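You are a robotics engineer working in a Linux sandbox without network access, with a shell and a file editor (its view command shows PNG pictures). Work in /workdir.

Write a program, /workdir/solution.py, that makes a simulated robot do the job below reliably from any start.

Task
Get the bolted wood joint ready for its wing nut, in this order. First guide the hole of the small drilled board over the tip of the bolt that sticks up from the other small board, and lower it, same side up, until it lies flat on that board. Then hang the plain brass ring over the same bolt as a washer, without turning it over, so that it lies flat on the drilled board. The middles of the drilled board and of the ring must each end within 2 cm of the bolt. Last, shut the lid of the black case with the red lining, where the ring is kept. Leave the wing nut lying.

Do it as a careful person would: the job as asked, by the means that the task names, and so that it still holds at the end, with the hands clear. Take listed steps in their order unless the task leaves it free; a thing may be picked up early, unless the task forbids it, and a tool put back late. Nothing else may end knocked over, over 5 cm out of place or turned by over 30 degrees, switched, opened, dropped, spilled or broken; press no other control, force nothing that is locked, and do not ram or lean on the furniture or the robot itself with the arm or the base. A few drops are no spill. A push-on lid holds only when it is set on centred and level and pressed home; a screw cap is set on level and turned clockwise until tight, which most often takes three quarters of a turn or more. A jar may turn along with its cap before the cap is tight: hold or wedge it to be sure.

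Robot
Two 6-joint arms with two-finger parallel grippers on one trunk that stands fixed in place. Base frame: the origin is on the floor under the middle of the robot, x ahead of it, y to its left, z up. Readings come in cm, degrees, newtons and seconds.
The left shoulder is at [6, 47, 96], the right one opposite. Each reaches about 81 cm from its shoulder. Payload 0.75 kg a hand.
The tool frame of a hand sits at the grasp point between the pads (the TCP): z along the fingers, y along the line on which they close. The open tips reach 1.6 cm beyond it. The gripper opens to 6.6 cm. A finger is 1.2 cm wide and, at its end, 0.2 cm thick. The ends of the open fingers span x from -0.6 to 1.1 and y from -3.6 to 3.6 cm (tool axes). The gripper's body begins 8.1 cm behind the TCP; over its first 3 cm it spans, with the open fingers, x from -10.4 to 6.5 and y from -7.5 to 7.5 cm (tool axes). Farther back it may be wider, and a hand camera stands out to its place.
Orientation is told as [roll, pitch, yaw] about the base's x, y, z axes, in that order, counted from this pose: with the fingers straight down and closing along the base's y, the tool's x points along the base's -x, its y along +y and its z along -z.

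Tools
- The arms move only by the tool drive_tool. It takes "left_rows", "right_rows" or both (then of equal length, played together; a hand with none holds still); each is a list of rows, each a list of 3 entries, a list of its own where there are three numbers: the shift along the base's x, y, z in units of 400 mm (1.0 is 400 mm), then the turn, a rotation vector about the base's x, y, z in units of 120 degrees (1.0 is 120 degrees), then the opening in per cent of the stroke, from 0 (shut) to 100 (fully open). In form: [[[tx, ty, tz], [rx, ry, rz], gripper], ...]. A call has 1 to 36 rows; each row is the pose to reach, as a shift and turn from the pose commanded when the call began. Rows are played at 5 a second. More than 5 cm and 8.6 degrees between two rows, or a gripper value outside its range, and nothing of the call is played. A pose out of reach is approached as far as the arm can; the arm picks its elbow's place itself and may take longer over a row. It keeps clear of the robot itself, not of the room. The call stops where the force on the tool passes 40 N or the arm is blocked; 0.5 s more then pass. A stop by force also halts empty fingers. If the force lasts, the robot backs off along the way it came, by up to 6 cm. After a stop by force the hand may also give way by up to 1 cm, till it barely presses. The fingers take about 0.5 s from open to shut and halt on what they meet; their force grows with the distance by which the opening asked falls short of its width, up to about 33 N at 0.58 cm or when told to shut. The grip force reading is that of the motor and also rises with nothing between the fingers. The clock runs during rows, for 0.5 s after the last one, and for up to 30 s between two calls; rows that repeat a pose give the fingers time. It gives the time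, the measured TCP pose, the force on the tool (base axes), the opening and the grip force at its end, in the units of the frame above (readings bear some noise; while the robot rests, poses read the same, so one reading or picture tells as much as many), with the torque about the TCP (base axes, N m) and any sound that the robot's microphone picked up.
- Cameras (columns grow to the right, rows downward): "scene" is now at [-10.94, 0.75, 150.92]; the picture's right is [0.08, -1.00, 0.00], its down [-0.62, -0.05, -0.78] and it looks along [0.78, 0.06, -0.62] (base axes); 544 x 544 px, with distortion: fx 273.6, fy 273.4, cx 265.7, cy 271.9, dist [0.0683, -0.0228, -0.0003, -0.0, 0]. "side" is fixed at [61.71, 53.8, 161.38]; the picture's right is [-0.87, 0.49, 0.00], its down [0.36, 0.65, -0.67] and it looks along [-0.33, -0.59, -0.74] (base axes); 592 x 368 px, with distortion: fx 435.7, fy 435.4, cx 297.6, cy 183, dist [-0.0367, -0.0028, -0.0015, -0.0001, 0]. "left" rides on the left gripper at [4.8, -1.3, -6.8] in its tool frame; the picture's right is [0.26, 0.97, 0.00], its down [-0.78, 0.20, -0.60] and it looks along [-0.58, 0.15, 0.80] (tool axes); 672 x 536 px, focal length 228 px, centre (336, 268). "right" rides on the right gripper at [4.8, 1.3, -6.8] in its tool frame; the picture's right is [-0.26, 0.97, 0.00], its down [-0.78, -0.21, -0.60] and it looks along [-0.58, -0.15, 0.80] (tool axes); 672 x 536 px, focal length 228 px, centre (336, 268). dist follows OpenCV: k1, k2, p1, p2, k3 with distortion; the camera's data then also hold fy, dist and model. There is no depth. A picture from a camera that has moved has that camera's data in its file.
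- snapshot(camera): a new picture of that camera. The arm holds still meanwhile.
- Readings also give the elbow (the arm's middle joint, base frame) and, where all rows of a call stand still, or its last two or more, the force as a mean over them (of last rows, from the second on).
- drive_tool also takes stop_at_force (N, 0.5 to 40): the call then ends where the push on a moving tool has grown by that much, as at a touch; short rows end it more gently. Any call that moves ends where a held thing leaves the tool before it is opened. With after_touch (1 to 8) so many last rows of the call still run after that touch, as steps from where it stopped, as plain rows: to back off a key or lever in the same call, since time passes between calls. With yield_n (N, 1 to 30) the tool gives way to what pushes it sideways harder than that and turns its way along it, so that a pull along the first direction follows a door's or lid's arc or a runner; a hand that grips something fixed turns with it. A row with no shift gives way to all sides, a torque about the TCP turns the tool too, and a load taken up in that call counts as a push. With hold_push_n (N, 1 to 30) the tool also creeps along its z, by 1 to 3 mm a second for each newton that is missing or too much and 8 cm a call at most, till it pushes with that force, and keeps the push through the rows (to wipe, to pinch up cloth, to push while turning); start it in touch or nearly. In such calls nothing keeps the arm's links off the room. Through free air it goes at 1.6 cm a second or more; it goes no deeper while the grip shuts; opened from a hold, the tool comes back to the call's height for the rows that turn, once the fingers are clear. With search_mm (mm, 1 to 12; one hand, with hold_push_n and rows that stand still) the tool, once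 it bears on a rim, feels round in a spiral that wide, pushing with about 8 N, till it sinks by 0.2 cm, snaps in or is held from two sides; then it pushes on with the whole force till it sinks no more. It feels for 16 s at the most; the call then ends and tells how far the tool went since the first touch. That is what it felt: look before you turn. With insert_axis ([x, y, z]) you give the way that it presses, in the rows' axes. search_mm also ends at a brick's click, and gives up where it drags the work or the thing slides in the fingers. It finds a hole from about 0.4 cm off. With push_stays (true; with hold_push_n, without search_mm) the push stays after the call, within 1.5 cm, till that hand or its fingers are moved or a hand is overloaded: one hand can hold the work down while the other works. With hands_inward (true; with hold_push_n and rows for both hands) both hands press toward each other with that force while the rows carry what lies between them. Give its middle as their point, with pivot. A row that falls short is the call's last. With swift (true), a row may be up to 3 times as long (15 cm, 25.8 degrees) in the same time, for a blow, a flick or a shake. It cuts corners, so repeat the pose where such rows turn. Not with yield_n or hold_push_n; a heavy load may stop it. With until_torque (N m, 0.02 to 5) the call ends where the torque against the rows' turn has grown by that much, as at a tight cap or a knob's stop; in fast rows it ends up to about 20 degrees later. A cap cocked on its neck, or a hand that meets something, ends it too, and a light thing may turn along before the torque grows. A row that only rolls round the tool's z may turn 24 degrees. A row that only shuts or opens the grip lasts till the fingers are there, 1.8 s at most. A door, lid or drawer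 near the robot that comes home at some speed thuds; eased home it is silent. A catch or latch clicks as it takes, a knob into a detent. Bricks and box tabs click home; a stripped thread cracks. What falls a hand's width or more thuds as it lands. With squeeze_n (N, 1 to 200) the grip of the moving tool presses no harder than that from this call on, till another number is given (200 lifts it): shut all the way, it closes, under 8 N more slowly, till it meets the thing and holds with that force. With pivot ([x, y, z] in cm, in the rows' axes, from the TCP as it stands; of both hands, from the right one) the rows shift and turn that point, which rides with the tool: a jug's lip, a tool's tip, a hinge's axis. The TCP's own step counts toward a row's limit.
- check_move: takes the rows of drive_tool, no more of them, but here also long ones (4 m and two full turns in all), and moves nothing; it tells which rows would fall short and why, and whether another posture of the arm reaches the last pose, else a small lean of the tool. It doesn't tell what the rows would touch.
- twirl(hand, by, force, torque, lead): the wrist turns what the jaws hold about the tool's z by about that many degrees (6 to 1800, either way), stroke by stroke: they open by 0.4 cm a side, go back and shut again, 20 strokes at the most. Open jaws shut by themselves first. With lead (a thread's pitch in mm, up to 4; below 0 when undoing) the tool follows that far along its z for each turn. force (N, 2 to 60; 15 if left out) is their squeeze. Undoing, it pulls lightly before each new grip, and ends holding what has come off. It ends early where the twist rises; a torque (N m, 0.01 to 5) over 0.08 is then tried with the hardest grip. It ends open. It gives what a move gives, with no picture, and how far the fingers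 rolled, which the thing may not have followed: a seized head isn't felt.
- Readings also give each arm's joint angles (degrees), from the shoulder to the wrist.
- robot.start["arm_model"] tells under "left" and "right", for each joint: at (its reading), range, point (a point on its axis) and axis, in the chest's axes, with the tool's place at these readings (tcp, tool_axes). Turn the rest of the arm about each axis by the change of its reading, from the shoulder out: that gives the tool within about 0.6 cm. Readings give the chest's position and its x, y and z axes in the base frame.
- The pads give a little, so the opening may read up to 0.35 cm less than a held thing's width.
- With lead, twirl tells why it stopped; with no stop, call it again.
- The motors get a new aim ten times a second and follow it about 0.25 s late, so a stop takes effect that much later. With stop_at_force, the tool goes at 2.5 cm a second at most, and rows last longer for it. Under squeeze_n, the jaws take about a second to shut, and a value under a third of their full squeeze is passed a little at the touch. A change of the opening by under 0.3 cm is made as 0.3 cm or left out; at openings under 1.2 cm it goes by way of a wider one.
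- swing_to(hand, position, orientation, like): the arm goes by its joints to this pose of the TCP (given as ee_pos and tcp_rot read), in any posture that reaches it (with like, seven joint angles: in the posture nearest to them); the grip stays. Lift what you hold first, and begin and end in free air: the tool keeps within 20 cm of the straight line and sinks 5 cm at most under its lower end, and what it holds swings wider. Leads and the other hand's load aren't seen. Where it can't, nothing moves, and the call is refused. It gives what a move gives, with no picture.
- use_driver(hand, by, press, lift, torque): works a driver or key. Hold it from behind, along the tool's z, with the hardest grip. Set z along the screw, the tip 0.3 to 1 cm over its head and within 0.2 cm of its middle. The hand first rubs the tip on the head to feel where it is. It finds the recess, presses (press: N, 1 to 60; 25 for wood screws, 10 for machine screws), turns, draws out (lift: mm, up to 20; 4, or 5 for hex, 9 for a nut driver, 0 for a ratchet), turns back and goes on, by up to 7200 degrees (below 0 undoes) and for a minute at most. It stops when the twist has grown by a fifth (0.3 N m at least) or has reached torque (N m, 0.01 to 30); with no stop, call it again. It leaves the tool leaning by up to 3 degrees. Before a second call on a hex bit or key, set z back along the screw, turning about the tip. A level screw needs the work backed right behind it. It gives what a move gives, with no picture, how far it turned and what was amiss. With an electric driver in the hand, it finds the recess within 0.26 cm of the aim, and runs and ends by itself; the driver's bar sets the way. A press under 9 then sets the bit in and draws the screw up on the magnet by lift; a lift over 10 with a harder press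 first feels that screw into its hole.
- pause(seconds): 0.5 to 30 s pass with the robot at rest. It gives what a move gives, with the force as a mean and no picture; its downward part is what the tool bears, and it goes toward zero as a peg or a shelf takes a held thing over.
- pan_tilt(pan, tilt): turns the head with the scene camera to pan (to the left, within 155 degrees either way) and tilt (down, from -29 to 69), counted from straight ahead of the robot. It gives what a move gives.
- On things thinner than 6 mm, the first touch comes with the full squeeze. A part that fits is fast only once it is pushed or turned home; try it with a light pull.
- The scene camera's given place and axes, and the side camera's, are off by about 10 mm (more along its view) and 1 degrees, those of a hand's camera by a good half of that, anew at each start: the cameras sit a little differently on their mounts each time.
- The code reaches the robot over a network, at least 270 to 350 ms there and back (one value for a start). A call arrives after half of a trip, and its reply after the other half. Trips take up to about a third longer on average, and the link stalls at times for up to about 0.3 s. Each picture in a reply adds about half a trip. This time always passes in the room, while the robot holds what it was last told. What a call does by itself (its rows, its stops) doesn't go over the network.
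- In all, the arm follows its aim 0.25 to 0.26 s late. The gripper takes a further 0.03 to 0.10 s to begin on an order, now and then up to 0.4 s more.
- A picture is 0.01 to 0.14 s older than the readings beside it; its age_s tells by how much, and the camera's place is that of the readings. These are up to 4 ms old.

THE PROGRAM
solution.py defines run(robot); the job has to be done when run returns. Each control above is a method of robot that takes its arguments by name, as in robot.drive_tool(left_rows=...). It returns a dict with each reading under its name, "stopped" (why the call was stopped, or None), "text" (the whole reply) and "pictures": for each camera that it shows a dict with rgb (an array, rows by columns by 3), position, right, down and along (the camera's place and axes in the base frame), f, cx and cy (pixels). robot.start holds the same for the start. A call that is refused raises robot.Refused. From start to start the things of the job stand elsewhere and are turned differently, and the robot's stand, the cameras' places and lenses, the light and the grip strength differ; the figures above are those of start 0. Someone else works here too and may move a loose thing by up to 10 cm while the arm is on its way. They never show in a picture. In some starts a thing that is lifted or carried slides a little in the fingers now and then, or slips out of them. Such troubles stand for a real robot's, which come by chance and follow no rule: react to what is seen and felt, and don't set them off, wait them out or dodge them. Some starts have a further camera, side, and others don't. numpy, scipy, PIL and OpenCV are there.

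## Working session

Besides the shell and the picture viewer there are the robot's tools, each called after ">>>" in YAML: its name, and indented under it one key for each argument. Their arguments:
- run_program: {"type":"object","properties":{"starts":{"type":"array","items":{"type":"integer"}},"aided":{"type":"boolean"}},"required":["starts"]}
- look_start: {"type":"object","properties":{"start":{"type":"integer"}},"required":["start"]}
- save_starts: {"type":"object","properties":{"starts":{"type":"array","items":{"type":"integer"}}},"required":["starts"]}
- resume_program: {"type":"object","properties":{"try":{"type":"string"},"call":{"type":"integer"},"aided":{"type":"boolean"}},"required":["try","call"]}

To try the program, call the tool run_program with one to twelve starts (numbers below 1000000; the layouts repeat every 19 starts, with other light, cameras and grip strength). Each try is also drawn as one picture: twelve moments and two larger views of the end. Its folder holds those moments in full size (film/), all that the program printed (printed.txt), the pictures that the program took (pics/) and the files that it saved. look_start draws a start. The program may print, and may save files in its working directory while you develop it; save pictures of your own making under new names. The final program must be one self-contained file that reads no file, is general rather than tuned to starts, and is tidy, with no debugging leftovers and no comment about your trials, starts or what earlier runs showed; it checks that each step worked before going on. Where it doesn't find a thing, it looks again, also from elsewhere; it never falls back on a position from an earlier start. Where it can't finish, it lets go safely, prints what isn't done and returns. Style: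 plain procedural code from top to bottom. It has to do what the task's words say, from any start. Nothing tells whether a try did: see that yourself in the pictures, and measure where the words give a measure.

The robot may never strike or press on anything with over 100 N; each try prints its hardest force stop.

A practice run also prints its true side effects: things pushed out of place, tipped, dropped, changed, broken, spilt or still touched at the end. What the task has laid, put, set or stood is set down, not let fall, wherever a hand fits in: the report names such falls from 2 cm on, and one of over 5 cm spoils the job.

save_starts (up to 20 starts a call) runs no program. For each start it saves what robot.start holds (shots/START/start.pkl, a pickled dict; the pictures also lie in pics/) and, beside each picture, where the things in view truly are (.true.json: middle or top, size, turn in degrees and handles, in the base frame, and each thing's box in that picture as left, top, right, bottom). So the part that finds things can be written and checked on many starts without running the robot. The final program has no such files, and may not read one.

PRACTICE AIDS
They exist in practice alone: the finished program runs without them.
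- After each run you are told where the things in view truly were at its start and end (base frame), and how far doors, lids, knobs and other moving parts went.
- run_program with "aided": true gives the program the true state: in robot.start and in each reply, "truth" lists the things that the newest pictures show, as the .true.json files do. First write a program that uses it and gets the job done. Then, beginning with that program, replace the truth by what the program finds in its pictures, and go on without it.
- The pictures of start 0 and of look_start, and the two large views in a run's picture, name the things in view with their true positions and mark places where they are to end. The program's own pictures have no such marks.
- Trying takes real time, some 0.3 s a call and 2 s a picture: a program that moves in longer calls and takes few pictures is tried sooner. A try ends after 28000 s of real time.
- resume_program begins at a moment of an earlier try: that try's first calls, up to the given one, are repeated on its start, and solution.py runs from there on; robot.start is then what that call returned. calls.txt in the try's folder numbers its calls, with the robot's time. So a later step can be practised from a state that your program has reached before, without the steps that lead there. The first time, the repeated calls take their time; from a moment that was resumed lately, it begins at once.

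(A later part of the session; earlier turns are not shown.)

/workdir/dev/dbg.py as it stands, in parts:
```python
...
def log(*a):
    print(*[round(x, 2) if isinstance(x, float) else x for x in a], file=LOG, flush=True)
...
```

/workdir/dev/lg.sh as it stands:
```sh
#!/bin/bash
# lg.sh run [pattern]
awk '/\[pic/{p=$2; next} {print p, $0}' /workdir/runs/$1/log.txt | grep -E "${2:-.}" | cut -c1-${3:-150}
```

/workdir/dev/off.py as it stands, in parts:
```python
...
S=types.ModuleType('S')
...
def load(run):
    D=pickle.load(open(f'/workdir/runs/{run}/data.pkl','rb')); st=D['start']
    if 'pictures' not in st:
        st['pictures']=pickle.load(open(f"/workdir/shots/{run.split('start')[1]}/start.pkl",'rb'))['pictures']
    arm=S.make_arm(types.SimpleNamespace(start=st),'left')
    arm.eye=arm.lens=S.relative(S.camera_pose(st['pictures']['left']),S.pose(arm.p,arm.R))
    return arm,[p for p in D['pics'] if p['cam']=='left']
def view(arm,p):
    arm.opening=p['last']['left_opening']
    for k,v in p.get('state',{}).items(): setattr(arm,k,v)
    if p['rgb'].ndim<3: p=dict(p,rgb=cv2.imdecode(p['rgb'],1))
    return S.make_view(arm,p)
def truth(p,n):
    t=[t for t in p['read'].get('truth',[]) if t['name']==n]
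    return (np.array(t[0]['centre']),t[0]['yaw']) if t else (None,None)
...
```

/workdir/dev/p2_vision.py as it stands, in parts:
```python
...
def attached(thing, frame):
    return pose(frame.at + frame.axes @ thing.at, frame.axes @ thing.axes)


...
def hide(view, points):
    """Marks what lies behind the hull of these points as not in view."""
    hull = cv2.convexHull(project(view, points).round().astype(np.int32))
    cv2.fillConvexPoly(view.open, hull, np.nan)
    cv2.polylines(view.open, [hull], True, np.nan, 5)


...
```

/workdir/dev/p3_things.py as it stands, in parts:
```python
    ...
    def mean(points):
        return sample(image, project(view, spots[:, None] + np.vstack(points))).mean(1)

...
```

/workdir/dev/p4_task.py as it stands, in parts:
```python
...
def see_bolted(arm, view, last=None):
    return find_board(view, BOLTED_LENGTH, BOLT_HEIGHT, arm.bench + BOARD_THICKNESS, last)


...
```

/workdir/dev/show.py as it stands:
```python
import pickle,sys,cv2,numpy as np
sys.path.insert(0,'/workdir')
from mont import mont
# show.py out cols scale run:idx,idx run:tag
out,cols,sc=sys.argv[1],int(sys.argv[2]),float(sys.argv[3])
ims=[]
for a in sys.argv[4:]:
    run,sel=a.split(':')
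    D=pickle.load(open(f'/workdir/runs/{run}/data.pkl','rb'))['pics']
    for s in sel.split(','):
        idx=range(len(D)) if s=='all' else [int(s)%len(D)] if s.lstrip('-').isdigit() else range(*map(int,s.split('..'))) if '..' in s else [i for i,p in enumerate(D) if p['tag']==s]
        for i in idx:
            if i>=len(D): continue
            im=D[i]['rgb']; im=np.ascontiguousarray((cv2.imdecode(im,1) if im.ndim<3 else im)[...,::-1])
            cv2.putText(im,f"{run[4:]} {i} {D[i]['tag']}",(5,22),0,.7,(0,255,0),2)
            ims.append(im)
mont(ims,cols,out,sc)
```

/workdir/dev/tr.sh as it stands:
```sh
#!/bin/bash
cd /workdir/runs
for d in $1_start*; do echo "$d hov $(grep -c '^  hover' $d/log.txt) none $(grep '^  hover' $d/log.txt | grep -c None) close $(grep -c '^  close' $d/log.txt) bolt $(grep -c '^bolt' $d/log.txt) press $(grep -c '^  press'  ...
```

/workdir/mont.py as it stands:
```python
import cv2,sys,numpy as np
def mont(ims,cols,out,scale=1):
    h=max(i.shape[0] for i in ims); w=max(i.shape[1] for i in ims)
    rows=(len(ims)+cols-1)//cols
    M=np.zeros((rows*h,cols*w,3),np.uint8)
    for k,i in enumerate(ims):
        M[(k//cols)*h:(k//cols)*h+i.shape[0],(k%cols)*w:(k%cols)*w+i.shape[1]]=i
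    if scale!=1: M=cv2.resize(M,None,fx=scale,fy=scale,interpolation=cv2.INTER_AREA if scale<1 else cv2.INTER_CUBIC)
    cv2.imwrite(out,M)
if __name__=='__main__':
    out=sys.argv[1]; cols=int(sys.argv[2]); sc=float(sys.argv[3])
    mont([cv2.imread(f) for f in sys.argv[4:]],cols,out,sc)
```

```bash
cd /workdir; dev/tr.sh 015 2>&1 | cut -c1-250
```

```text
015_start13 hov 4 none 1 close 8 bolt 1 press 5  [ 1.17 -0.97  0.19]
015_start21 hov 2 none 0 close 7 bolt 1 press 6  [-2.19 -1.03  2.33]
015_start22 hov 3 none 1 close 8 bolt 1 press 5  [-1.08 -0.58 -0.31]
015_start23 hov 16 none 6 close 8 bolt 2 press 6  [-1.64  2.57  1.46]
015_start24 hov 2 none 0 close 10 bolt 1 press 5  [ 1.25 -0.99  0.66]
015_start25 hov 4 none 0 close 7 bolt 1 press 8  [ 0.66  0.26 -0.63]
015_start27 hov 8 none 0 close 7 bolt 1 press 5  [-0.73 -1.55 -0.1 ]
015_start28 hov 2 none 0 close 8 bolt 1 press 5  [ 0.36 -1.76 -1.18]
015_start29 hov 3 none 0 close 13 bolt 1 press 4  [-1.07  0.14  0.74]
11 TROUBLE mount_board the thing slipped out of the fingers 49.6 [48.61 11.72 88.12] 0.0  {centre: [49.2, 10.9, 80.9], yaw: -87.0, tilt: 0, foot_top_z: [80.0, 81.9]} {centre: [42.9, -15.3, 85.4], yaw: -90.0, tilt: 0, foot_top_z: [84.9, 86.0]}
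13 TROUBLE check_board the drilled board is not on the bolt 55.9 [48.62 11.6  93.71] 6.6  {centre: [49.2, 10.9, 80.9], yaw: -87.0, tilt: 0, foot_top_z: [80.0, 81.9]} {centre: [42.9, -15.3, 85.4], yaw: -90.0, tilt: 0, foot_top_z: [84.9, 86.0]}
015_start30 hov 13 none 11 close 8 bolt 3 press 5  [-1.54  1.71  0.96]
015_start34 hov 0 none 0 close 17 bolt 0 press 0  [ 1.39  1.72 -0.86]
19 TROUBLE mount_board the bolt was not found 71.5 [51.98 24.96 89.54] 4.94  {centre: [52.7, 25.5, 87.8], yaw: -99.0, tilt: 2, foot_top_z: [86.6, 89.1]} {centre: [37.9, -10.3, 85.4], yaw: -90.0, tilt: 0, foot_top_z: [84.9, 86.0]}
21 TROUBLE check_board the drilled board is not on the bolt 84.7 [52.71 18.43 93.98] 6.56  {centre: [53.3, 19.5, 80.9], yaw: -90.0, tilt: 0, foot_top_z: [80.0, 81.9]} {centre: [37.9, -10.3, 85.4], yaw: -90.0, tilt: 0, foot_top_z: [84.9, 86.0]}
37 TROUBLE mount_board the bolt was not found 131.2 [51.9  24.84 90.37] 4.94  {centre: [52.6, 25.3, 88.6], yaw: -99.0, tilt: 1, foot_top_z: [87.6, 89.6]} {centre: [37.9, -10.3, 85.4], yaw: -90.0, tilt: 0, foot_top_z: [84.9, 86.0]}
39 TROUBLE check_board the drilled board is not on the bolt 144.4 [52.72 18.54 93.96] 6.56  {centre: [53.4, 19.5, 80.9], yaw: -90.0, tilt: 0, foot_top_z: [80.0, 81.9]} {centre: [37.9, -10.3, 85.4], yaw: -90.0, tilt: 0, foot_top_z: [84.9, 86.0]}
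49 TROUBLE mount_board the thing slipped out of the fingers 173.4 [57.98  9.18 88.91] 0.0  {centre: [57.8, 7.4, 80.9], yaw: -89.0, tilt: 0, foot_top_z: [80.0, 81.9]} {centre: [37.9, -10.3, 85.4], yaw: -90.0, tilt: 0, foot_top_z: [84.9, 86.0]}
51 TROUBLE check_board the drilled board is not on the bolt 181.1 [57.98  9.05 93.88] 6.56  {centre: [57.8, 7.4, 80.9], yaw: -89.0, tilt: 0, foot_top_z: [80.0, 81.9]} {centre: [37.9, -10.3, 85.4], yaw: -90.0, tilt: 0, foot_top_z: [84.9, 86.0]}
53 TROUBLE mount_board stopped in row 4 (left hand): the force on the tool passed its limit at 40 N  188.1 [57.59  6.77 89.43] 6.48  {centre: [57.8, 7.4, 80.9], yaw: -89.0, tilt: 0, foot_top_z: [80.0, 81.9]} {centre: [37.9, -10.3, 85.4], yaw: -90.0, 
55 TROUBLE check_board the drilled board is not on the bolt 193.7 [56.82  7.34 93.98] 6.56  {centre: [57.8, 7.4, 80.9], yaw: -89.0, tilt: 0, foot_top_z: [80.0, 81.9]} {centre: [37.9, -10.3, 85.4], yaw: -90.0, tilt: 0, foot_top_z: [84.9, 86.0]}
57 TROUBLE mount_board stopped in row 4 (left hand): the force on the tool passed its limit at 40 N  200.7 [57.44  6.63 89.28] 6.48  {centre: [57.8, 7.4, 80.9], yaw: -89.0, tilt: 0, foot_top_z: [80.0, 81.9]} {centre: [37.9, -10.3, 85.4], yaw: -90.0, 
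59 TROUBLE check_board the drilled board is not on the bolt 208.1 [56.88  7.23 94.1 ] 6.56  {centre: [57.8, 7.4, 80.9], yaw: -89.0, tilt: 0, foot_top_z: [80.0, 81.9]} {centre: [37.9, -10.3, 85.4], yaw: -90.0, tilt: 0, foot_top_z: [84.9, 86.0]}
63 TROUBLE mount_board stopped in row 12 (left hand): the force on the tool passed its limit at 40 N  225.6 [57.77  6.36 88.69] 6.45  {centre: [57.8, 7.4, 80.9], yaw: -89.0, tilt: 0, foot_top_z: [80.0, 81.9]} {centre: [37.9, -10.3, 85.4], yaw: -90.0,
65 TROUBLE check_board the drilled board is not on the bolt 233.1 [57.34  6.75 93.74] 6.56  {centre: [57.8, 7.4, 80.9], yaw: -89.0, tilt: 0, foot_top_z: [80.0, 81.9]} {centre: [37.9, -10.3, 85.4], yaw: -90.0, tilt: 0, foot_top_z: [84.9, 86.0]}
015_start36 hov 41 none 25 close 12 bolt 11 press 0  [ 4.32 -2.72 -2.72]
27 TROUBLE mount_board the bolt did not show through the hole 93.6 [51.46  6.6  89.61] 4.95  {centre: [51.9, 5.8, 88.0], yaw: -121.0, tilt: 1, foot_top_z: [87.0, 89.0]} {centre: [42.9, -10.3, 85.4], yaw: -90.0, tilt: 0, foot_top_z: [84.9, 86.0]}
29 TROUBLE check_board the drilled board is not on the bolt 108.8 [44.96 23.7  93.58] 6.54  {centre: [45.9, 23.0, 80.9], yaw: -90.0, tilt: 0, foot_top_z: [80.0, 81.9]} {centre: [42.9, -10.3, 85.4], yaw: -90.0, tilt: 0, foot_top_z: [84.9, 86.0]}
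55 TROUBLE mount_board the bolt did not show through the hole 181.9 [51.55  6.66 89.73] 4.95  {centre: [51.9, 5.9, 87.8], yaw: -120.0, tilt: 1, foot_top_z: [86.9, 88.8]} {centre: [42.9, -10.3, 85.4], yaw: -90.0, tilt: 0, foot_top_z: [84.9, 86.0]}
57 TROUBLE check_board the drilled board is not on the bolt 196.8 [45.41 23.81 93.75] 6.51  {centre: [46.3, 23.0, 80.9], yaw: -90.0, tilt: 0, foot_top_z: [80.0, 81.9]} {centre: [42.9, -10.3, 85.4], yaw: -90.0, tilt: 0, foot_top_z: [84.9, 86.0]}
80 TROUBLE mount_board the thing slipped out of the fingers 265.5 [50.59 16.39 91.44] 0.0  {centre: [49.9, 14.0, 82.2], yaw: -115.0, tilt: 10, foot_top_z: [80.0, 84.4]} {centre: [42.9, -10.3, 85.4], yaw: -90.0, tilt: 0, foot_top_z: [84.9, 86.0]}
90 TROUBLE check_board the drilled board was not found 306.7 [30.01 16.03 99.07] 6.6  {centre: [49.9, 14.0, 82.2], yaw: -115.0, tilt: 10, foot_top_z: [80.0, 84.4]} {centre: [42.9, -10.3, 85.4], yaw: -90.0, tilt: 0, foot_top_z: [84.9, 86.0]}
100 TROUBLE mount_board the drilled board was not found 344.2 [29.98 15.98 98.99] 6.6  {centre: [49.9, 14.0, 82.2], yaw: -115.0, tilt: 10, foot_top_z: [80.0, 84.4]} {centre: [42.9, -10.3, 85.4], yaw: -90.0, tilt: 0, foot_top_z: [84.9, 86.0]}
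110 TROUBLE check_board the drilled board was not found 387.8 [30.08 16.03 99.11] 6.6  {centre: [49.9, 14.0, 82.2], yaw: -115.0, tilt: 10, foot_top_z: [80.0, 84.4]} {centre: [42.9, -10.3, 85.4], yaw: -90.0, tilt: 0, foot_top_z: [84.9, 86.0]}
120 TROUBLE mount_board the drilled board was not found 427.4 [30.1  16.12 99.1 ] 6.6  {centre: [49.9, 14.0, 82.2], yaw: -115.0, tilt: 10, foot_top_z: [80.0, 84.4]} {centre: [42.9, -10.3, 85.4], yaw: -90.0, tilt: 0, foot_top_z: [84.9, 86.0]}
130 TROUBLE check_board the drilled board was not found 471.2 [30.01 16.16 99.16] 6.6  {centre: [49.9, 14.0, 82.2], yaw: -115.0, tilt: 10, foot_top_z: [80.0, 84.4]} {centre: [42.9, -10.3, 85.4], yaw: -90.0, tilt: 0, foot_top_z: [84.9, 86.0]}
140 TROUBLE mount_board the drilled board was not found 506.9 [30.03 15.94 99.13] 6.6  {centre: [49.9, 14.0, 82.2], yaw: -115.0, tilt: 10, foot_top_z: [80.0, 84.4]} {centre: [42.9, -10.3, 85.4], yaw: -90.0, tilt: 0, foot_top_z: [84.9, 86.0]}
157 TROUBLE check_board the drilled board is not on the bolt 577.8 [35.99  5.   99.84] 6.6  {centre: [49.9, 14.0, 82.2], yaw: -115.0, tilt: 10, foot_top_z: [80.0, 84.4]} {centre: [42.9, -10.3, 85.4], yaw: -90.0, tilt: 0, foot_top_z: [84.9, 86.0]}
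```

```bash
cd /workdir; dev/lg.sh 015_start34 "board 16|TROUBLE|^[0-9]+ bolt|skew" 140 | head -50; echo; dev/lg.sh 015_start36 "hover|tip|^[0-9]+ bolt|TROUBLE" 150 | head -30
```

```text
3 skew (492, 699) [ 1.39  1.72 -0.86] 79.96 [ 4.99 -1.55 -7.81]
3     board 16.0 4.3 [49.22 17.21 81.56] -0.3 [0.   0.42 1.   0.5 ] [1. 1. 1. 1.] 0.07
3     board 16.0 4.3 [42.77 12.53 84.84] 2.98 [0.6  0.5  0.   0.33] [0.83 0.83 0.   1.  ] 0.08
3     board 16.0 4.3 [49.05 17.37 80.13] -1.73 [0.33 0.   0.5  1.  ] [1. 1. 1. 1.] 0.07
3     board 16.0 4.3 [48.86 17.18 80.72] -1.13 [0.42 0.   0.67 1.  ] [1. 1. 1. 1.] 0.08
9     board 16.0 4.3 [48.53 -5.44 81.29] -0.56 [0.25 0.33 0.   0.  ] [1.  0.5 1.  0.5] 0.06
13     board 16.0 4.3 [62.62 23.27 81.69] -0.16 [0.12 0.11 0.   1.  ] [0.67 0.75 0.   1.  ] 0.08
14     board 16.0 4.3 [37.67  4.94 81.14] -0.71 [0.5  0.45 0.   0.33] [0.17 0.92 0.   1.  ] 0.07
15     board 16.0 4.3 [48.22 -5.74 80.08] -1.77 [0.25 0.5  0.   0.  ] [1.  0.5 1.  0.5] 0.06
16     board 16.0 4.3 [61.7  24.05 81.83] -0.02 [0.   0.44 0.5  0.  ] [0.75 0.75 1.   0.  ] 0.06
19 TROUBLE mount_board the bolt was not found 71.5 [51.98 24.96 89.54] 4.94  {'name': 'drilled board', 'centre': [52.7, 25.5, 87.8], 'size':
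21 TROUBLE check_board the drilled board is not on the bolt 84.7 [52.71 18.43 93.98] 6.56  {'name': 'drilled board', 'centre': [53.3, 19.5, 
31     board 16.0 4.3 [38.08  5.15 80.86] -0.98 [0.5  0.58 0.5  0.5 ] [0.83 1.   0.33 1.  ] 0.13
33     board 16.0 4.3 [47.79 -5.44 81.84] -0.0 [0.08 0.43 0.   0.  ] [1.   0.58 1.   0.67] 0.07
37 TROUBLE mount_board the bolt was not found 131.2 [51.9  24.84 90.37] 4.94  {'name': 'drilled board', 'centre': [52.6, 25.3, 88.6], 'size'
39 TROUBLE check_board the drilled board is not on the bolt 144.4 [52.72 18.54 93.96] 6.56  {'name': 'drilled board', 'centre': [53.4, 19.5,
49 TROUBLE mount_board the thing slipped out of the fingers 173.4 [57.98  9.18 88.91] 0.0  {'name': 'drilled board', 'centre': [57.8, 7.4, 8
51 TROUBLE check_board the drilled board is not on the bolt 181.1 [57.98  9.05 93.88] 6.56  {'name': 'drilled board', 'centre': [57.8, 7.4, 
53 TROUBLE mount_board the left hand was stopped: stopped in row 4 (left hand): the force on the tool passed its limit at 40 N (the readings
55 TROUBLE check_board the drilled board is not on the bolt 193.7 [56.82  7.34 93.98] 6.56  {'name': 'drilled board', 'centre': [57.8, 7.4, 
57 TROUBLE mount_board the left hand was stopped: stopped in row 4 (left hand): the force on the tool passed its limit at 40 N (the readings
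59 TROUBLE check_board the drilled board is not on the bolt 208.1 [56.88  7.23 94.1 ] 6.56  {'name': 'drilled board', 'centre': [57.8, 7.4, 
63 TROUBLE mount_board the left hand was stopped: stopped in row 12 (left hand): the force on the tool passed its limit at 40 N (the reading
65 TROUBLE check_board the drilled board is not on the bolt 233.1 [57.34  6.75 93.74] 6.56  {'name': 'drilled board', 'centre': [57.8, 7.4, 

9 bolt [52.15  6.1  81.47] [52.15  5.82 81.28] -29.56
10     tip [-0.01 -0.03 -0.41  0.58] 91.64 135.46 24.54 15.01
10   hover 1.5 [-0.2  -0.07  0.57] [-0.07  0.71 -0.  ] ('true', array([-0.1 ,  0.7 , -0.25]), 1)
11     tip [-0.02 -0.02  0.19 -0.04] 92.11 145.73 24.47 159.59
11   hover 0.8 [-0.1   0.09  0.65] [ 0.15 -0.13 -0.  ] ('true', array([ 0.1 , -0.1 , -0.35]), 0)
12     tip [-0.02 -0.01  0.17 -0.1 ] 91.03 148.49 25.49 165.96
12   hover 0.8 [-0.13  0.16  0.82] None ('true', array([ 0.1 , -0.1 , -0.55]), 0)
13 bolt [52.16  6.26 81.56] [52.15  6.   81.47] -29.44
14     tip [-0.01 -0.03 -0.25  0.32] 99.68 155.44 28.52 78.72
14   hover 1.5 [-0.18  0.04  0.89] None ('true', array([-0.1 ,  0.4 , -0.65]), 1)
15     tip [-0.01 -0.01 -0.46 -0.55] 99.19 93.69 19.34 68.27
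15   hover 1.5 [ 0.03 -0.05  1.63] [-0.67 -0.24 -0.  ] ('true', array([-0.7 , -0.2 , -1.35]), 0)
16     tip [-0.02 -0.01  0.13  0.02] 98.87 160.36 29.11 158.74
16   hover 0.8 [-0.09  0.05  0.86] None ('true', array([ 0.1 ,  0.  , -0.55]), 1)
17 bolt [52.15  6.26 81.58] [52.06  6.16 81.56] -29.44
18     tip [-0.01 -0.02 -0.05  0.1 ] 90.51 140.48 26.72 152.39
18   hover 1.5 [-0.14  0.15  0.89] None ('true', array([ 0.  ,  0.1 , -0.65]), 1)
19     tip [ 0.02 -0.03 -0.39 -0.42] 100.68 85.37 22.39 89.7
19   hover 1.5 [-0.02 -0.22  1.17] [-0.54 -0.18 -0.  ] ('true', array([-0.5 , -0.2 , -0.85]), 1)
20     tip [-0.02 -0.01  0.24 -0.04] 103.12 145.97 26.72 133.83
20   hover 0.8 [-0.11  0.1   0.77] [ 0.19 -0.15 -0.  ] ('true', array([ 0.1 , -0.1 , -0.45]), 1)
21     tip [-0.02 -0.01  0.18  0.04] 100.89 150.63 24.76 139.24
21   hover 0.8 [-0.21  0.07  0.67] [ 0.18 -0.06 -0.  ] ('true', array([ 0.1 ,  0.  , -0.35]), 0)
22     tip [-0.01 -0.02  0.13  0.09] 98.74 147.63 25.04 137.25
22   hover 0.8 [-0.18 -0.02  0.68] [ 0.16  0.02 -0.  ] ('true', array([ 0.1 ,  0.  , -0.45]), 1)
23     tip [-0.01 -0.02  0.08  0.01] 106.76 163.03 30.61 158.39
23   hover 0.8 [-0.08  0.03  0.75] None ('true', array([ 0.  ,  0.  , -0.45]), 1)
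24 bolt [52.12  6.23 81.58] [52.1   5.98 81.5 ] -29.48
25     tip [-0.01 -0.03 -0.41  0.36] 97.42 152.76 19.38 44.28
25   hover 1.5 [-0.02 -0.07  1.26] [-0.18  0.52 -0.  ] ('true', array([-0.2 ,  0.5 , -0.95]), 1)
```

```bash
cd /workdir; python3 dev/show.py v/a.png 4 0.6 015_start34:1,2,3,9,10,11,12,13,14,49,52,53; python3 dev/show.py v/b.png 4 0.6 015_start36:79,80,81,82,83,84,85,157;  dev/lg.sh 015_start23 "hover|tip|^[0-9]+ bolt|TROUBLE" 130 | head -24; dev/lg.sh 015_start30 "hover|tip|^[0-9]+ bolt|TROUBLE" 130 | head -30
```

```text
12 bolt [38.47  4.6  82.16] [38.58  4.11 81.48] -25.55
13     tip [-0.01 -0.07 -0.51 -0.49] 148.11 167.74 147.26 78.64
13   hover 1.5 [0.05 0.29 1.24] None ('true', array([ 0.  ,  0.9 , -1.05]), 1)
14     tip [-0.01 -0.06  0.05 -0.32] 131.08 153.12 133.56 158.77
14   hover 1.5 [ 0.21 -0.19  1.79] None ('true', array([-0.5 ,  0.7 , -1.65]), 0)
15     tip [-0.01 -0.06  0.06 -0.3 ] 146.17 184.15 150.7 174.04
15   hover 1.5 [ 0.15 -0.08  1.45] None ('true', array([ 0.7 ,  0.9 , -1.25]), 0)
16     tip [-0.02 -0.06  0.02 -0.25] 148.7 186.93 152.81 184.71
16   hover 1.5 [-0.01  0.31  1.13] None ('true', array([ 0.4 ,  1.6 , -0.95]), 0)
17     tip [-0.02 -0.07  0.12 -0.18] 141.88 162.92 143.74 136.45
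17   hover 1.5 [ 0.02 -0.06  1.5 ] None ('true', array([-0.7 ,  1.6 , -1.25]), 0)
18 bolt [38.37  4.39 81.99] [38.37  4.8  82.16] -25.78
19     tip [-0.02 -0.06 -0.2  -0.48] 141.43 172.36 151.21 162.31
19   hover 1.5 [ 0.03 -0.1   1.67] None ('true', array([ 0.3 ,  0.6 , -1.45]), 0)
20     tip [-0.01 -0.05 -0.23 -0.33] 124.1 121.56 11.78 150.55
20   hover 1.5 [0.27 0.03 1.78] [-0.34 -0.21 -0.  ] ('true', array([-0.3 , -0.2 , -1.55]), 0)
21     tip [-0.01 -0.04  0.12 -0.17] 141.43 127.61 18.39 197.64
21   hover 0.8 [-0.04  0.1   0.38] [ 0.04 -0.2  -0.  ] ('true', array([ 0.  , -0.1 , -0.15]), 1)
22     tip [-0.01 -0.05 -0.09  0.16] 131.15 130.6 15.28 90.13
22   hover 0.8 [ 0.04 -0.1   0.69] [-0.01  0.19 -0.  ] ('true', array([ 0.  ,  0.2 , -0.45]), 0)
23     tip [-0.01 -0.05 -0.22  0.14] 151.66 158.82 16.52 68.55
23   hover 0.8 [ 0.12 -0.23  1.1 ] [-0.13  0.21 -0.  ] ('true', array([-0.1 ,  0.2 , -0.95]), 0)
24     tip [-0.01 -0.04  0.13 -0.17] 143.82 141.71 19.92 177.75
24   hover 0.8 [-0.07  0.15  0.77] [ 0.05 -0.21 -0.  ] ('true', array([ 0.  , -0.2 , -0.55]), 0)
9 bolt [40.61  8.65 81.22] [40.64  8.58 80.95] -20.91
10     tip [-0.01 -0.03  0.09 -0.16] 156.58 173.23 150.93 204.43
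10   hover 1.5 [ 0.15 -0.04  1.  ] None ('true', array([ 0.  ,  1.2 , -1.05]), 0)
11     tip [-0.01 -0.03  0.01 -0.35] 165.74 170.82 157.21 192.59
11   hover 1.5 [ 0.1  -0.22  1.75] None ('true', array([-0.2 ,  0.6 , -1.75]), 1)
12     tip [-0.01 -0.03  0.14 -0.22] 160.1 170.4 160.2 184.64
12   hover 1.5 [ 0.22 -0.1   1.56] None ('true', array([ 0.7 ,  1.  , -1.55]), 1)
13     tip [-0.01 -0.03  0.09 -0.18] 162.51 176.94 164.3 198.74
13   hover 1.5 [-0.18  0.24  1.18] None ('true', array([ 0.7 ,  1.7 , -1.15]), 0)
14     tip [-0.01 -0.03  0.15 -0.16] 172.99 176.28 165.75 171.91
14   hover 1.5 [ 0.03 -0.17  1.55] None ('true', array([-0.6 ,  1.6 , -1.55]), 0)
15 bolt [40.66  8.72 81.23] [40.71  8.75 81.22] -20.83
16     tip [-0.01 -0.03  0.1  -0.25] 163.59 178.64 157.86 192.98
16   hover 1.5 [ 0.15 -0.13  1.54] None ('true', array([ 0.  ,  1.1 , -1.55]), 0)
17     tip [-0.01 -0.03 -0.29  0.38] 161.59 155.99 12.13 7.21
17   hover 1.5 [-0.01 -0.19  1.78] None ('true', array([-0.2 ,  0.4 , -1.85]), 0)
18     tip [-0.01 -0.03  0.57  0.03] 165.81 172.57 153.21 55.32
18   hover 1.5 [0.09 0.04 1.55] None ('true', array([ 0.8 ,  0.6 , -1.55]), 0)
19     tip [-0.01 -0.03  0.1  -0.18] 149.76 161.31 149.44 199.51
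19   hover 1.5 [-0.1   0.06  1.21] None ('true', array([ 0.5 ,  1.7 , -1.25]), 1)
20     tip [-0.01 -0.03  0.11 -0.2 ] 167.18 174.11 160.51 190.15
20   hover 1.5 [ 0.01 -0.03  1.42] None ('true', array([-0.6 ,  1.3 , -1.45]), 0)
21 bolt [40.66  8.77 81.25] [40.66  8.82 81.23] -20.79
22     tip [-0.01 -0.03  0.15 -0.19] 168.26 181.88 165.03 183.57
22   hover 1.5 [ 0.08 -0.07  1.48] None ('true', array([ 0.1 ,  1.  , -1.45]), 0)
23     tip [-0.01 -0.03 -0.33  0.29] 182.22 173.44 5.61 16.45
23   hover 1.5 [ 0.11 -0.19  1.76] [-0.2   0.38 -0.  ] ('true', array([-0.2 ,  0.3 , -1.75]), 1)
24     tip [-0.01 -0.01  0.02 -0.13] 166.75 166.92 17.36 219.41
24   hover 0.8 [0.01 0.09 0.72] [-0.03 -0.13 -0.  ] ('true', array([ 0.  , -0.1 , -0.75]), 0)
```

View /workdir/v/a.png

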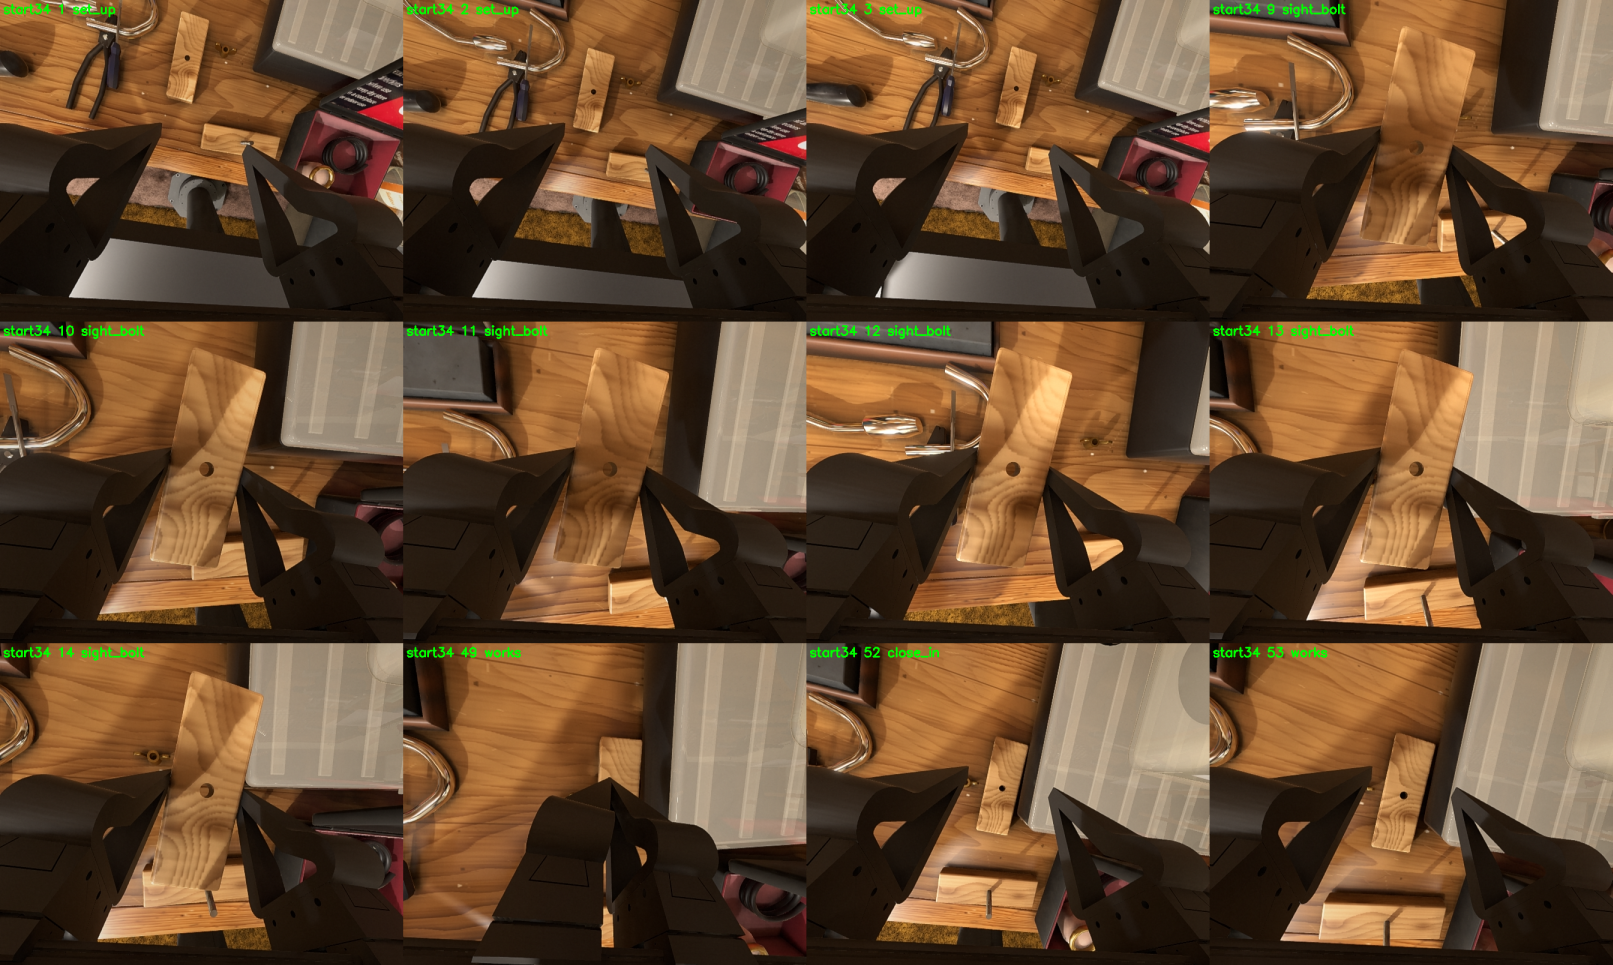

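View /workdir/v/b.png

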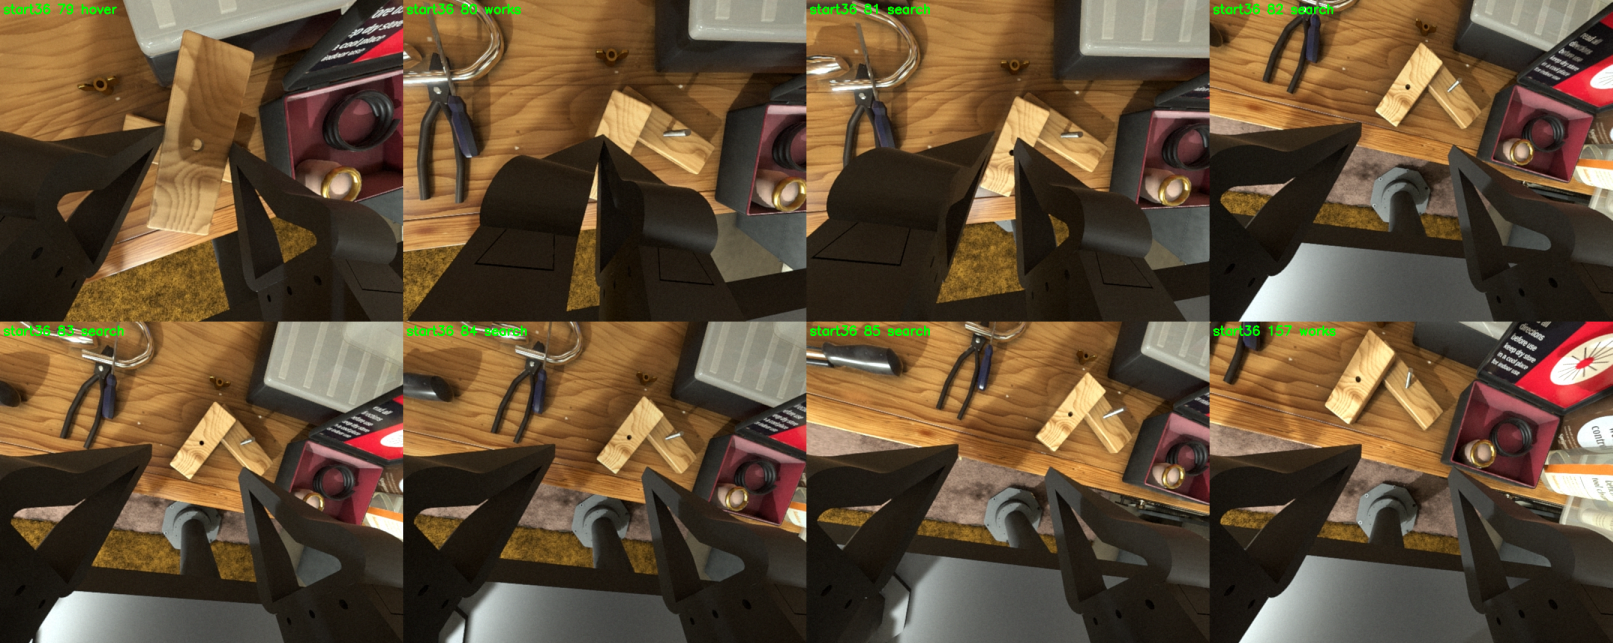

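```bash
cd /workdir; cat > dev/t25.py <<'E'
from off import *
import glob,re
rows=[]
for run in sorted(glob.glob('/workdir/runs/01[45]_*')):
    run=run.split('/')[-1]
    arm,P=load(run)
    for i,p in enumerate(P[:-1]):
        if p['tag']=='sight_bolt' and P[i+1]['tag']=='hover':
            v=view(arm,p); held=S.attached(P[i+1]['state']['held'],v.hand)
            c=np.array([[a*7,b*2.5,0] for a in(-1,1) for b in(-1,1)]); S.hide(v,held.at+c@held.axes.T)
            b=S.see_bolted(arm,v)
            tb,_=truth(p,'board with bolt'); td,_=truth(p,'drilled board')
            if b is None or tb is None: break
            tb=np.r_[tb[:2],81.9]; td=td+[0,0,.95]
            v2=view(arm,P[i+1]); held2=S.attached(P[i+1]['state']['held'],v2.hand); td2=truth(P[i+1],'drilled board')[0]+[0,0,.95]
            vis=(b.at-held.at)-(tb-td); mark=(b.mark-held.at)-(tb-td); mot=(held2.at-held.at)-(td2-td)
            print(f"{run:12} rel",tb-td,'vision err',vis,'mark',mark[:2],'motion err',mot,'total',(vis-mot)[:2],'tilt',np.degrees(b.axes[:2,2]))
            rows.append(np.r_[vis,mark[:2],mot,(vis-mot)[:2]])
            break
print(np.mean(rows,0),np.std(rows,0))
E
cd dev; python3 t25.py; cd ..; python3 - <<'E'
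import glob,re,numpy as np
R=[]
for f in sorted(glob.glob('runs/01[345]_*/log.txt')):
    L=open(f).read().split('\n')
    for a,b in zip(L,L[1:]):
        if a.startswith('    tip') and b.startswith('  hover') and 'true' in b:
            x=np.array(re.findall(r'\[([^]]*)\]',a)[0].split(),float); face,wood,tip,area=map(float,a.split(']')[1].split())
            t=np.array(re.findall(r'array\(\[([^]]*)\]',b)[0].split(','),float)
            R.append((np.hypot(*t[:2]),np.hypot(*x[2:]),(tip/face)**.5,(tip/max(wood,1e-3))**.5,area,f.split('/')[1]))
near=[r for r in R if r[0]<.5]; far=[r for r in R if r[0]>.85]; mid=[r for r in R if .5<=r[0]<=.85]
print(len(near),len(mid),len(far))
print('near tip/face',np.percentile([r[2] for r in near],[0,50,90,99,100]).round(2),'tip/wood',np.percentile([r[3] for r in near],[0,50,90,99,100]).round(2))
for r in sorted(near,key=lambda r:-r[3])[:8]: print('near',np.round(r[:5],2),r[5])
for r in sorted(far,key=lambda r:r[3])[:10]: print('far',np.round(r[:5],2),r[5])
for r in sorted(mid,key=lambda r:r[3]): print('mid',np.round(r[:5],2),r[5])
E
```

```text
014_start12  rel [  2.   -13.    -8.15] vision err [-0.07 -0.83 -0.46] mark [-0.25 -0.33] motion err [-0.14  0.04 -0.09] total [ 0.07 -0.87] tilt [ 0.25 -0.08]
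014_start13  rel [  1.9  -12.8   -8.15] vision err [ 0.17 -0.15 -0.06] mark [ 0.08 -0.33] motion err [-0.02 -0.08  0.51] total [ 0.19 -0.07] tilt [-0.32 -0.03]
014_start16  rel [  2.6  -12.7   -7.55] vision err [-0.85 -0.02  0.15] mark [-0.46 -0.76] motion err [0.1  0.12 0.25] total [-0.95 -0.14] tilt [ 0.56 -0.31]
014_start19  rel [  1.5  -13.    -8.15] vision err [ 0.18  0.09 -0.  ] mark [ 0.13 -0.  ] motion err [ 0.17  0.05 -0.06] total [0.01 0.04] tilt [ 0.06 -0.05]
014_start20  rel [  1.8  -13.2   -7.95] vision err [-0.24 -0.46 -0.29] mark [-0.3  -0.33] motion err [-0.02  0.14  0.39] total [-0.22 -0.6 ] tilt [ 0.21 -0.04]
014_start26  rel [  2.5  -12.9   -7.35] vision err [0.27 0.04 0.02] mark [ 0.25 -0.62] motion err [-0.05 -0.13 -0.11] total [0.32 0.16] tilt [-0.88  0.08]
014_start27  rel [  2.   -13.1   -7.75] vision err [ 0.22 -0.14 -0.15] mark [-0.04 -0.17] motion err [ 0.02 -0.04 -0.04] total [ 0.2 -0.1] tilt [-0.26 -0.27]
014_start28  rel [  2.5  -12.9   -7.55] vision err [-0.04 -0.28 -0.13] mark [-0.03 -0.2 ] motion err [-0.02 -0.05  0.11] total [-0.02 -0.23] tilt [-0.38 -0.31]
014_start33  rel [  2.1  -12.9   -8.05] vision err [-0.12 -0.57 -0.27] mark [-0.06 -0.55] motion err [-0.12 -0.07  0.06] total [-0.  -0.5] tilt [ 0.06 -0.33]
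014_start34  rel [  3.2  -13.5   -7.45] vision err [-0.24 -0.78 -0.25] mark [-0.21 -0.52] motion err [0.1  0.02 0.09] total [-0.35 -0.8 ] tilt [ 0.41 -0.32]
014_start52  rel [  2.2  -13.1   -7.85] vision err [-0.11 -0.3  -0.24] mark [-0.11  0.02] motion err [ 0.09  0.03 -0.  ] total [-0.2  -0.33] tilt [ 0.06 -0.41]
015_start13  rel [  1.9  -12.9   -8.25] vision err [ 0.21 -0.08 -0.05] mark [ 0.11 -0.23] motion err [-0.    0.07  0.04] total [ 0.21 -0.15] tilt [-0.29 -0.12]
015_start21  rel [  2.   -13.1   -8.25] vision err [-0.05  0.06  0.08] mark [-0.03 -0.26] motion err [-0.08  0.05 -0.02] total [0.03 0.01] tilt [-0.1  -0.04]
015_start22  rel [  1.9  -12.6   -8.35] vision err [-0.01 -0.3  -0.21] mark [-0.05 -0.17] motion err [-0.08 -0.02 -0.05] total [ 0.06 -0.28] tilt [-0.17 -0.22]
015_start23  rel [  2.4  -10.5   -7.15] vision err [-0.31 -0.61  0.06] mark [-0.27 -0.63] motion err [-0.14  0.09 -0.  ] total [-0.18 -0.7 ] tilt [ 0.26 -0.28]
015_start24  rel [  1.9  -13.    -8.05] vision err [ 0.12 -0.08 -0.14] mark [ 0.13 -0.22] motion err [ 0.12 -0.07  0.1 ] total [-0.   -0.01] tilt [-0.28 -0.14]
015_start25  rel [  2.3  -13.2   -7.55] vision err [-0.05 -0.59 -0.24] mark [-0.07 -0.41] motion err [ 0.02 -0.05  0.04] total [-0.07 -0.54] tilt [-0.03  0.09]
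015_start27  rel [  1.9  -13.    -8.15] vision err [ 0.17 -0.19 -0.13] mark [-0.02 -0.26] motion err [ 0.13 -0.1   0.03] total [ 0.04 -0.09] tilt [-0.12 -0.23]
015_start28  rel [  2.4  -12.8   -7.55] vision err [ 0.01 -0.28 -0.12] mark [ 0.01 -0.23] motion err [-0.02 -0.1   0.1 ] total [ 0.03 -0.18] tilt [-0.38 -0.25]
015_start29  rel [  1.9  -13.1   -7.55] vision err [-0.14  0.06  0.01] mark [-0.05 -0.18] motion err [-0.04 -0.04  0.59] total [-0.11  0.09] tilt [-0.55  0.01]
015_start36  rel [  2.1  -12.8   -7.85] vision err [ 0.36 -0.4  -0.23] mark [ 0.39 -0.44] motion err [ 0.08 -0.01  0.59] total [ 0.28 -0.39] tilt [-0.47 -0.35]
[-0.03 -0.28 -0.13 -0.04 -0.33  0.01 -0.01  0.12 -0.03 -0.27] [0.26 0.27 0.14 0.19 0.2  0.09 0.07 0.21 0.26 0.29]
171 29 67
near tip/face [0.18 0.39 0.53 0.57 0.99] tip/wood [0.18 0.43 0.52 0.74 0.9 ]
near [  0.3    0.39   0.99   0.9  148.68] 014_start19
near [0.14 0.71 0.31 0.84 6.31] 013_start14
near [2.0000e-01 0.0000e+00 3.7000e-01 7.0000e-01 2.4059e+02] 013_start14
near [1.4000e-01 3.3000e-01 3.5000e-01 6.1000e-01 1.7749e+02] 013_start14
near [1.4000e-01 1.9000e-01 4.2000e-01 5.9000e-01 1.6806e+02] 014_start20
near [ 0.32  0.34  0.58  0.59 18.29] 013_start11
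near [ 0.14  0.26  0.55  0.58 48.65] 013_start6
near [2.2000e-01 1.2000e-01 4.0000e-01 5.5000e-01 2.3089e+02] 014_start27
far [1.8  1.04 0.39 0.4  8.43] 013_start14
far [2.37 1.02 0.4  0.4  7.07] 013_start14
far [ 2.37  0.97  0.5   0.51 18.8 ] 013_start14
far [ 0.86  0.68  0.62  0.53 68.27] 015_start36
far [ 2.53  0.96  0.56  0.56 13.15] 013_start14
far [ 2.53  0.91  0.52  0.56 22.61] 013_start14
far [ 1.43  0.91  0.53  0.56 26.02] 013_start14
far [ 1.08  0.99  0.67  0.59 11.53] 013_start4
far [  0.85   0.58   0.65   0.6  101.18] 015_start36
far [ 0.91  0.73  0.61  0.63 70.63] 013_start14
mid [0.51 0.56 0.34 0.32 8.48] 015_start22
mid [ 0.54  0.55  0.45  0.36 44.28] 015_start36
mid [  0.57   0.53   0.33   0.36 127.26] 014_start16
mid [ 0.57  0.63  0.46  0.37 44.49] 015_start36
mid [ 0.72  0.73  0.37  0.37 40.25] 013_start3
mid [  0.78   0.7    0.34   0.4  110.72] 014_start19
mid [ 0.64  0.68  0.37  0.41 74.2 ] 013_start16
mid [ 0.51  0.53  0.37  0.42 71.29] 015_start28
mid [ 0.71  0.71  0.52  0.43 15.01] 015_start36
mid [  0.5    0.45   0.36   0.43 179.45] 015_start13
mid [ 0.81  0.75  0.55  0.44 21.23] 015_start36
mid [ 0.73  0.72  0.44  0.45 68.27] 015_start36
mid [  0.5    0.54   0.37   0.46 170.47] 014_start13
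mid [  0.63   0.58   0.41   0.46 124.6 ] 014_start52
mid [ 0.51  0.55  0.43  0.48 64.28] 014_start28
mid [ 0.73  0.69  0.37  0.48 84.57] 013_start6
mid [  0.5    0.42   0.52   0.49 130.07] 015_start36
mid [ 0.54  0.57  0.47  0.51 89.7 ] 015_start36
mid [ 0.78  0.68  0.6   0.53 89.68] 015_start36
mid [ 0.51  0.55  0.62  0.6  15.  ] 014_start13
mid [0.85 0.64 0.81 0.82 0.72] 013_start16
mid [  0.71   0.15   0.95   0.91 132.62] 015_start13
mid [  0.67   0.52   1.03   0.94 162.31] 015_start23
mid [  0.51   0.2    0.97   0.94 107.98] 014_start52
mid [6.3000e-01 2.2000e-01 9.7000e-01 9.4000e-01 2.2003e+02] 014_start33
mid [  0.81   0.54   0.95   0.94 142.69] 014_start26
mid [  0.63   0.35   0.97   0.96 192.59] 015_start30
mid [8.0000e-01 1.4000e-01 1.2500e+00 9.6000e-01 1.5445e+02] 015_start36
mid [  0.82   0.19   1.02   0.99 101.1 ] 014_start34
```

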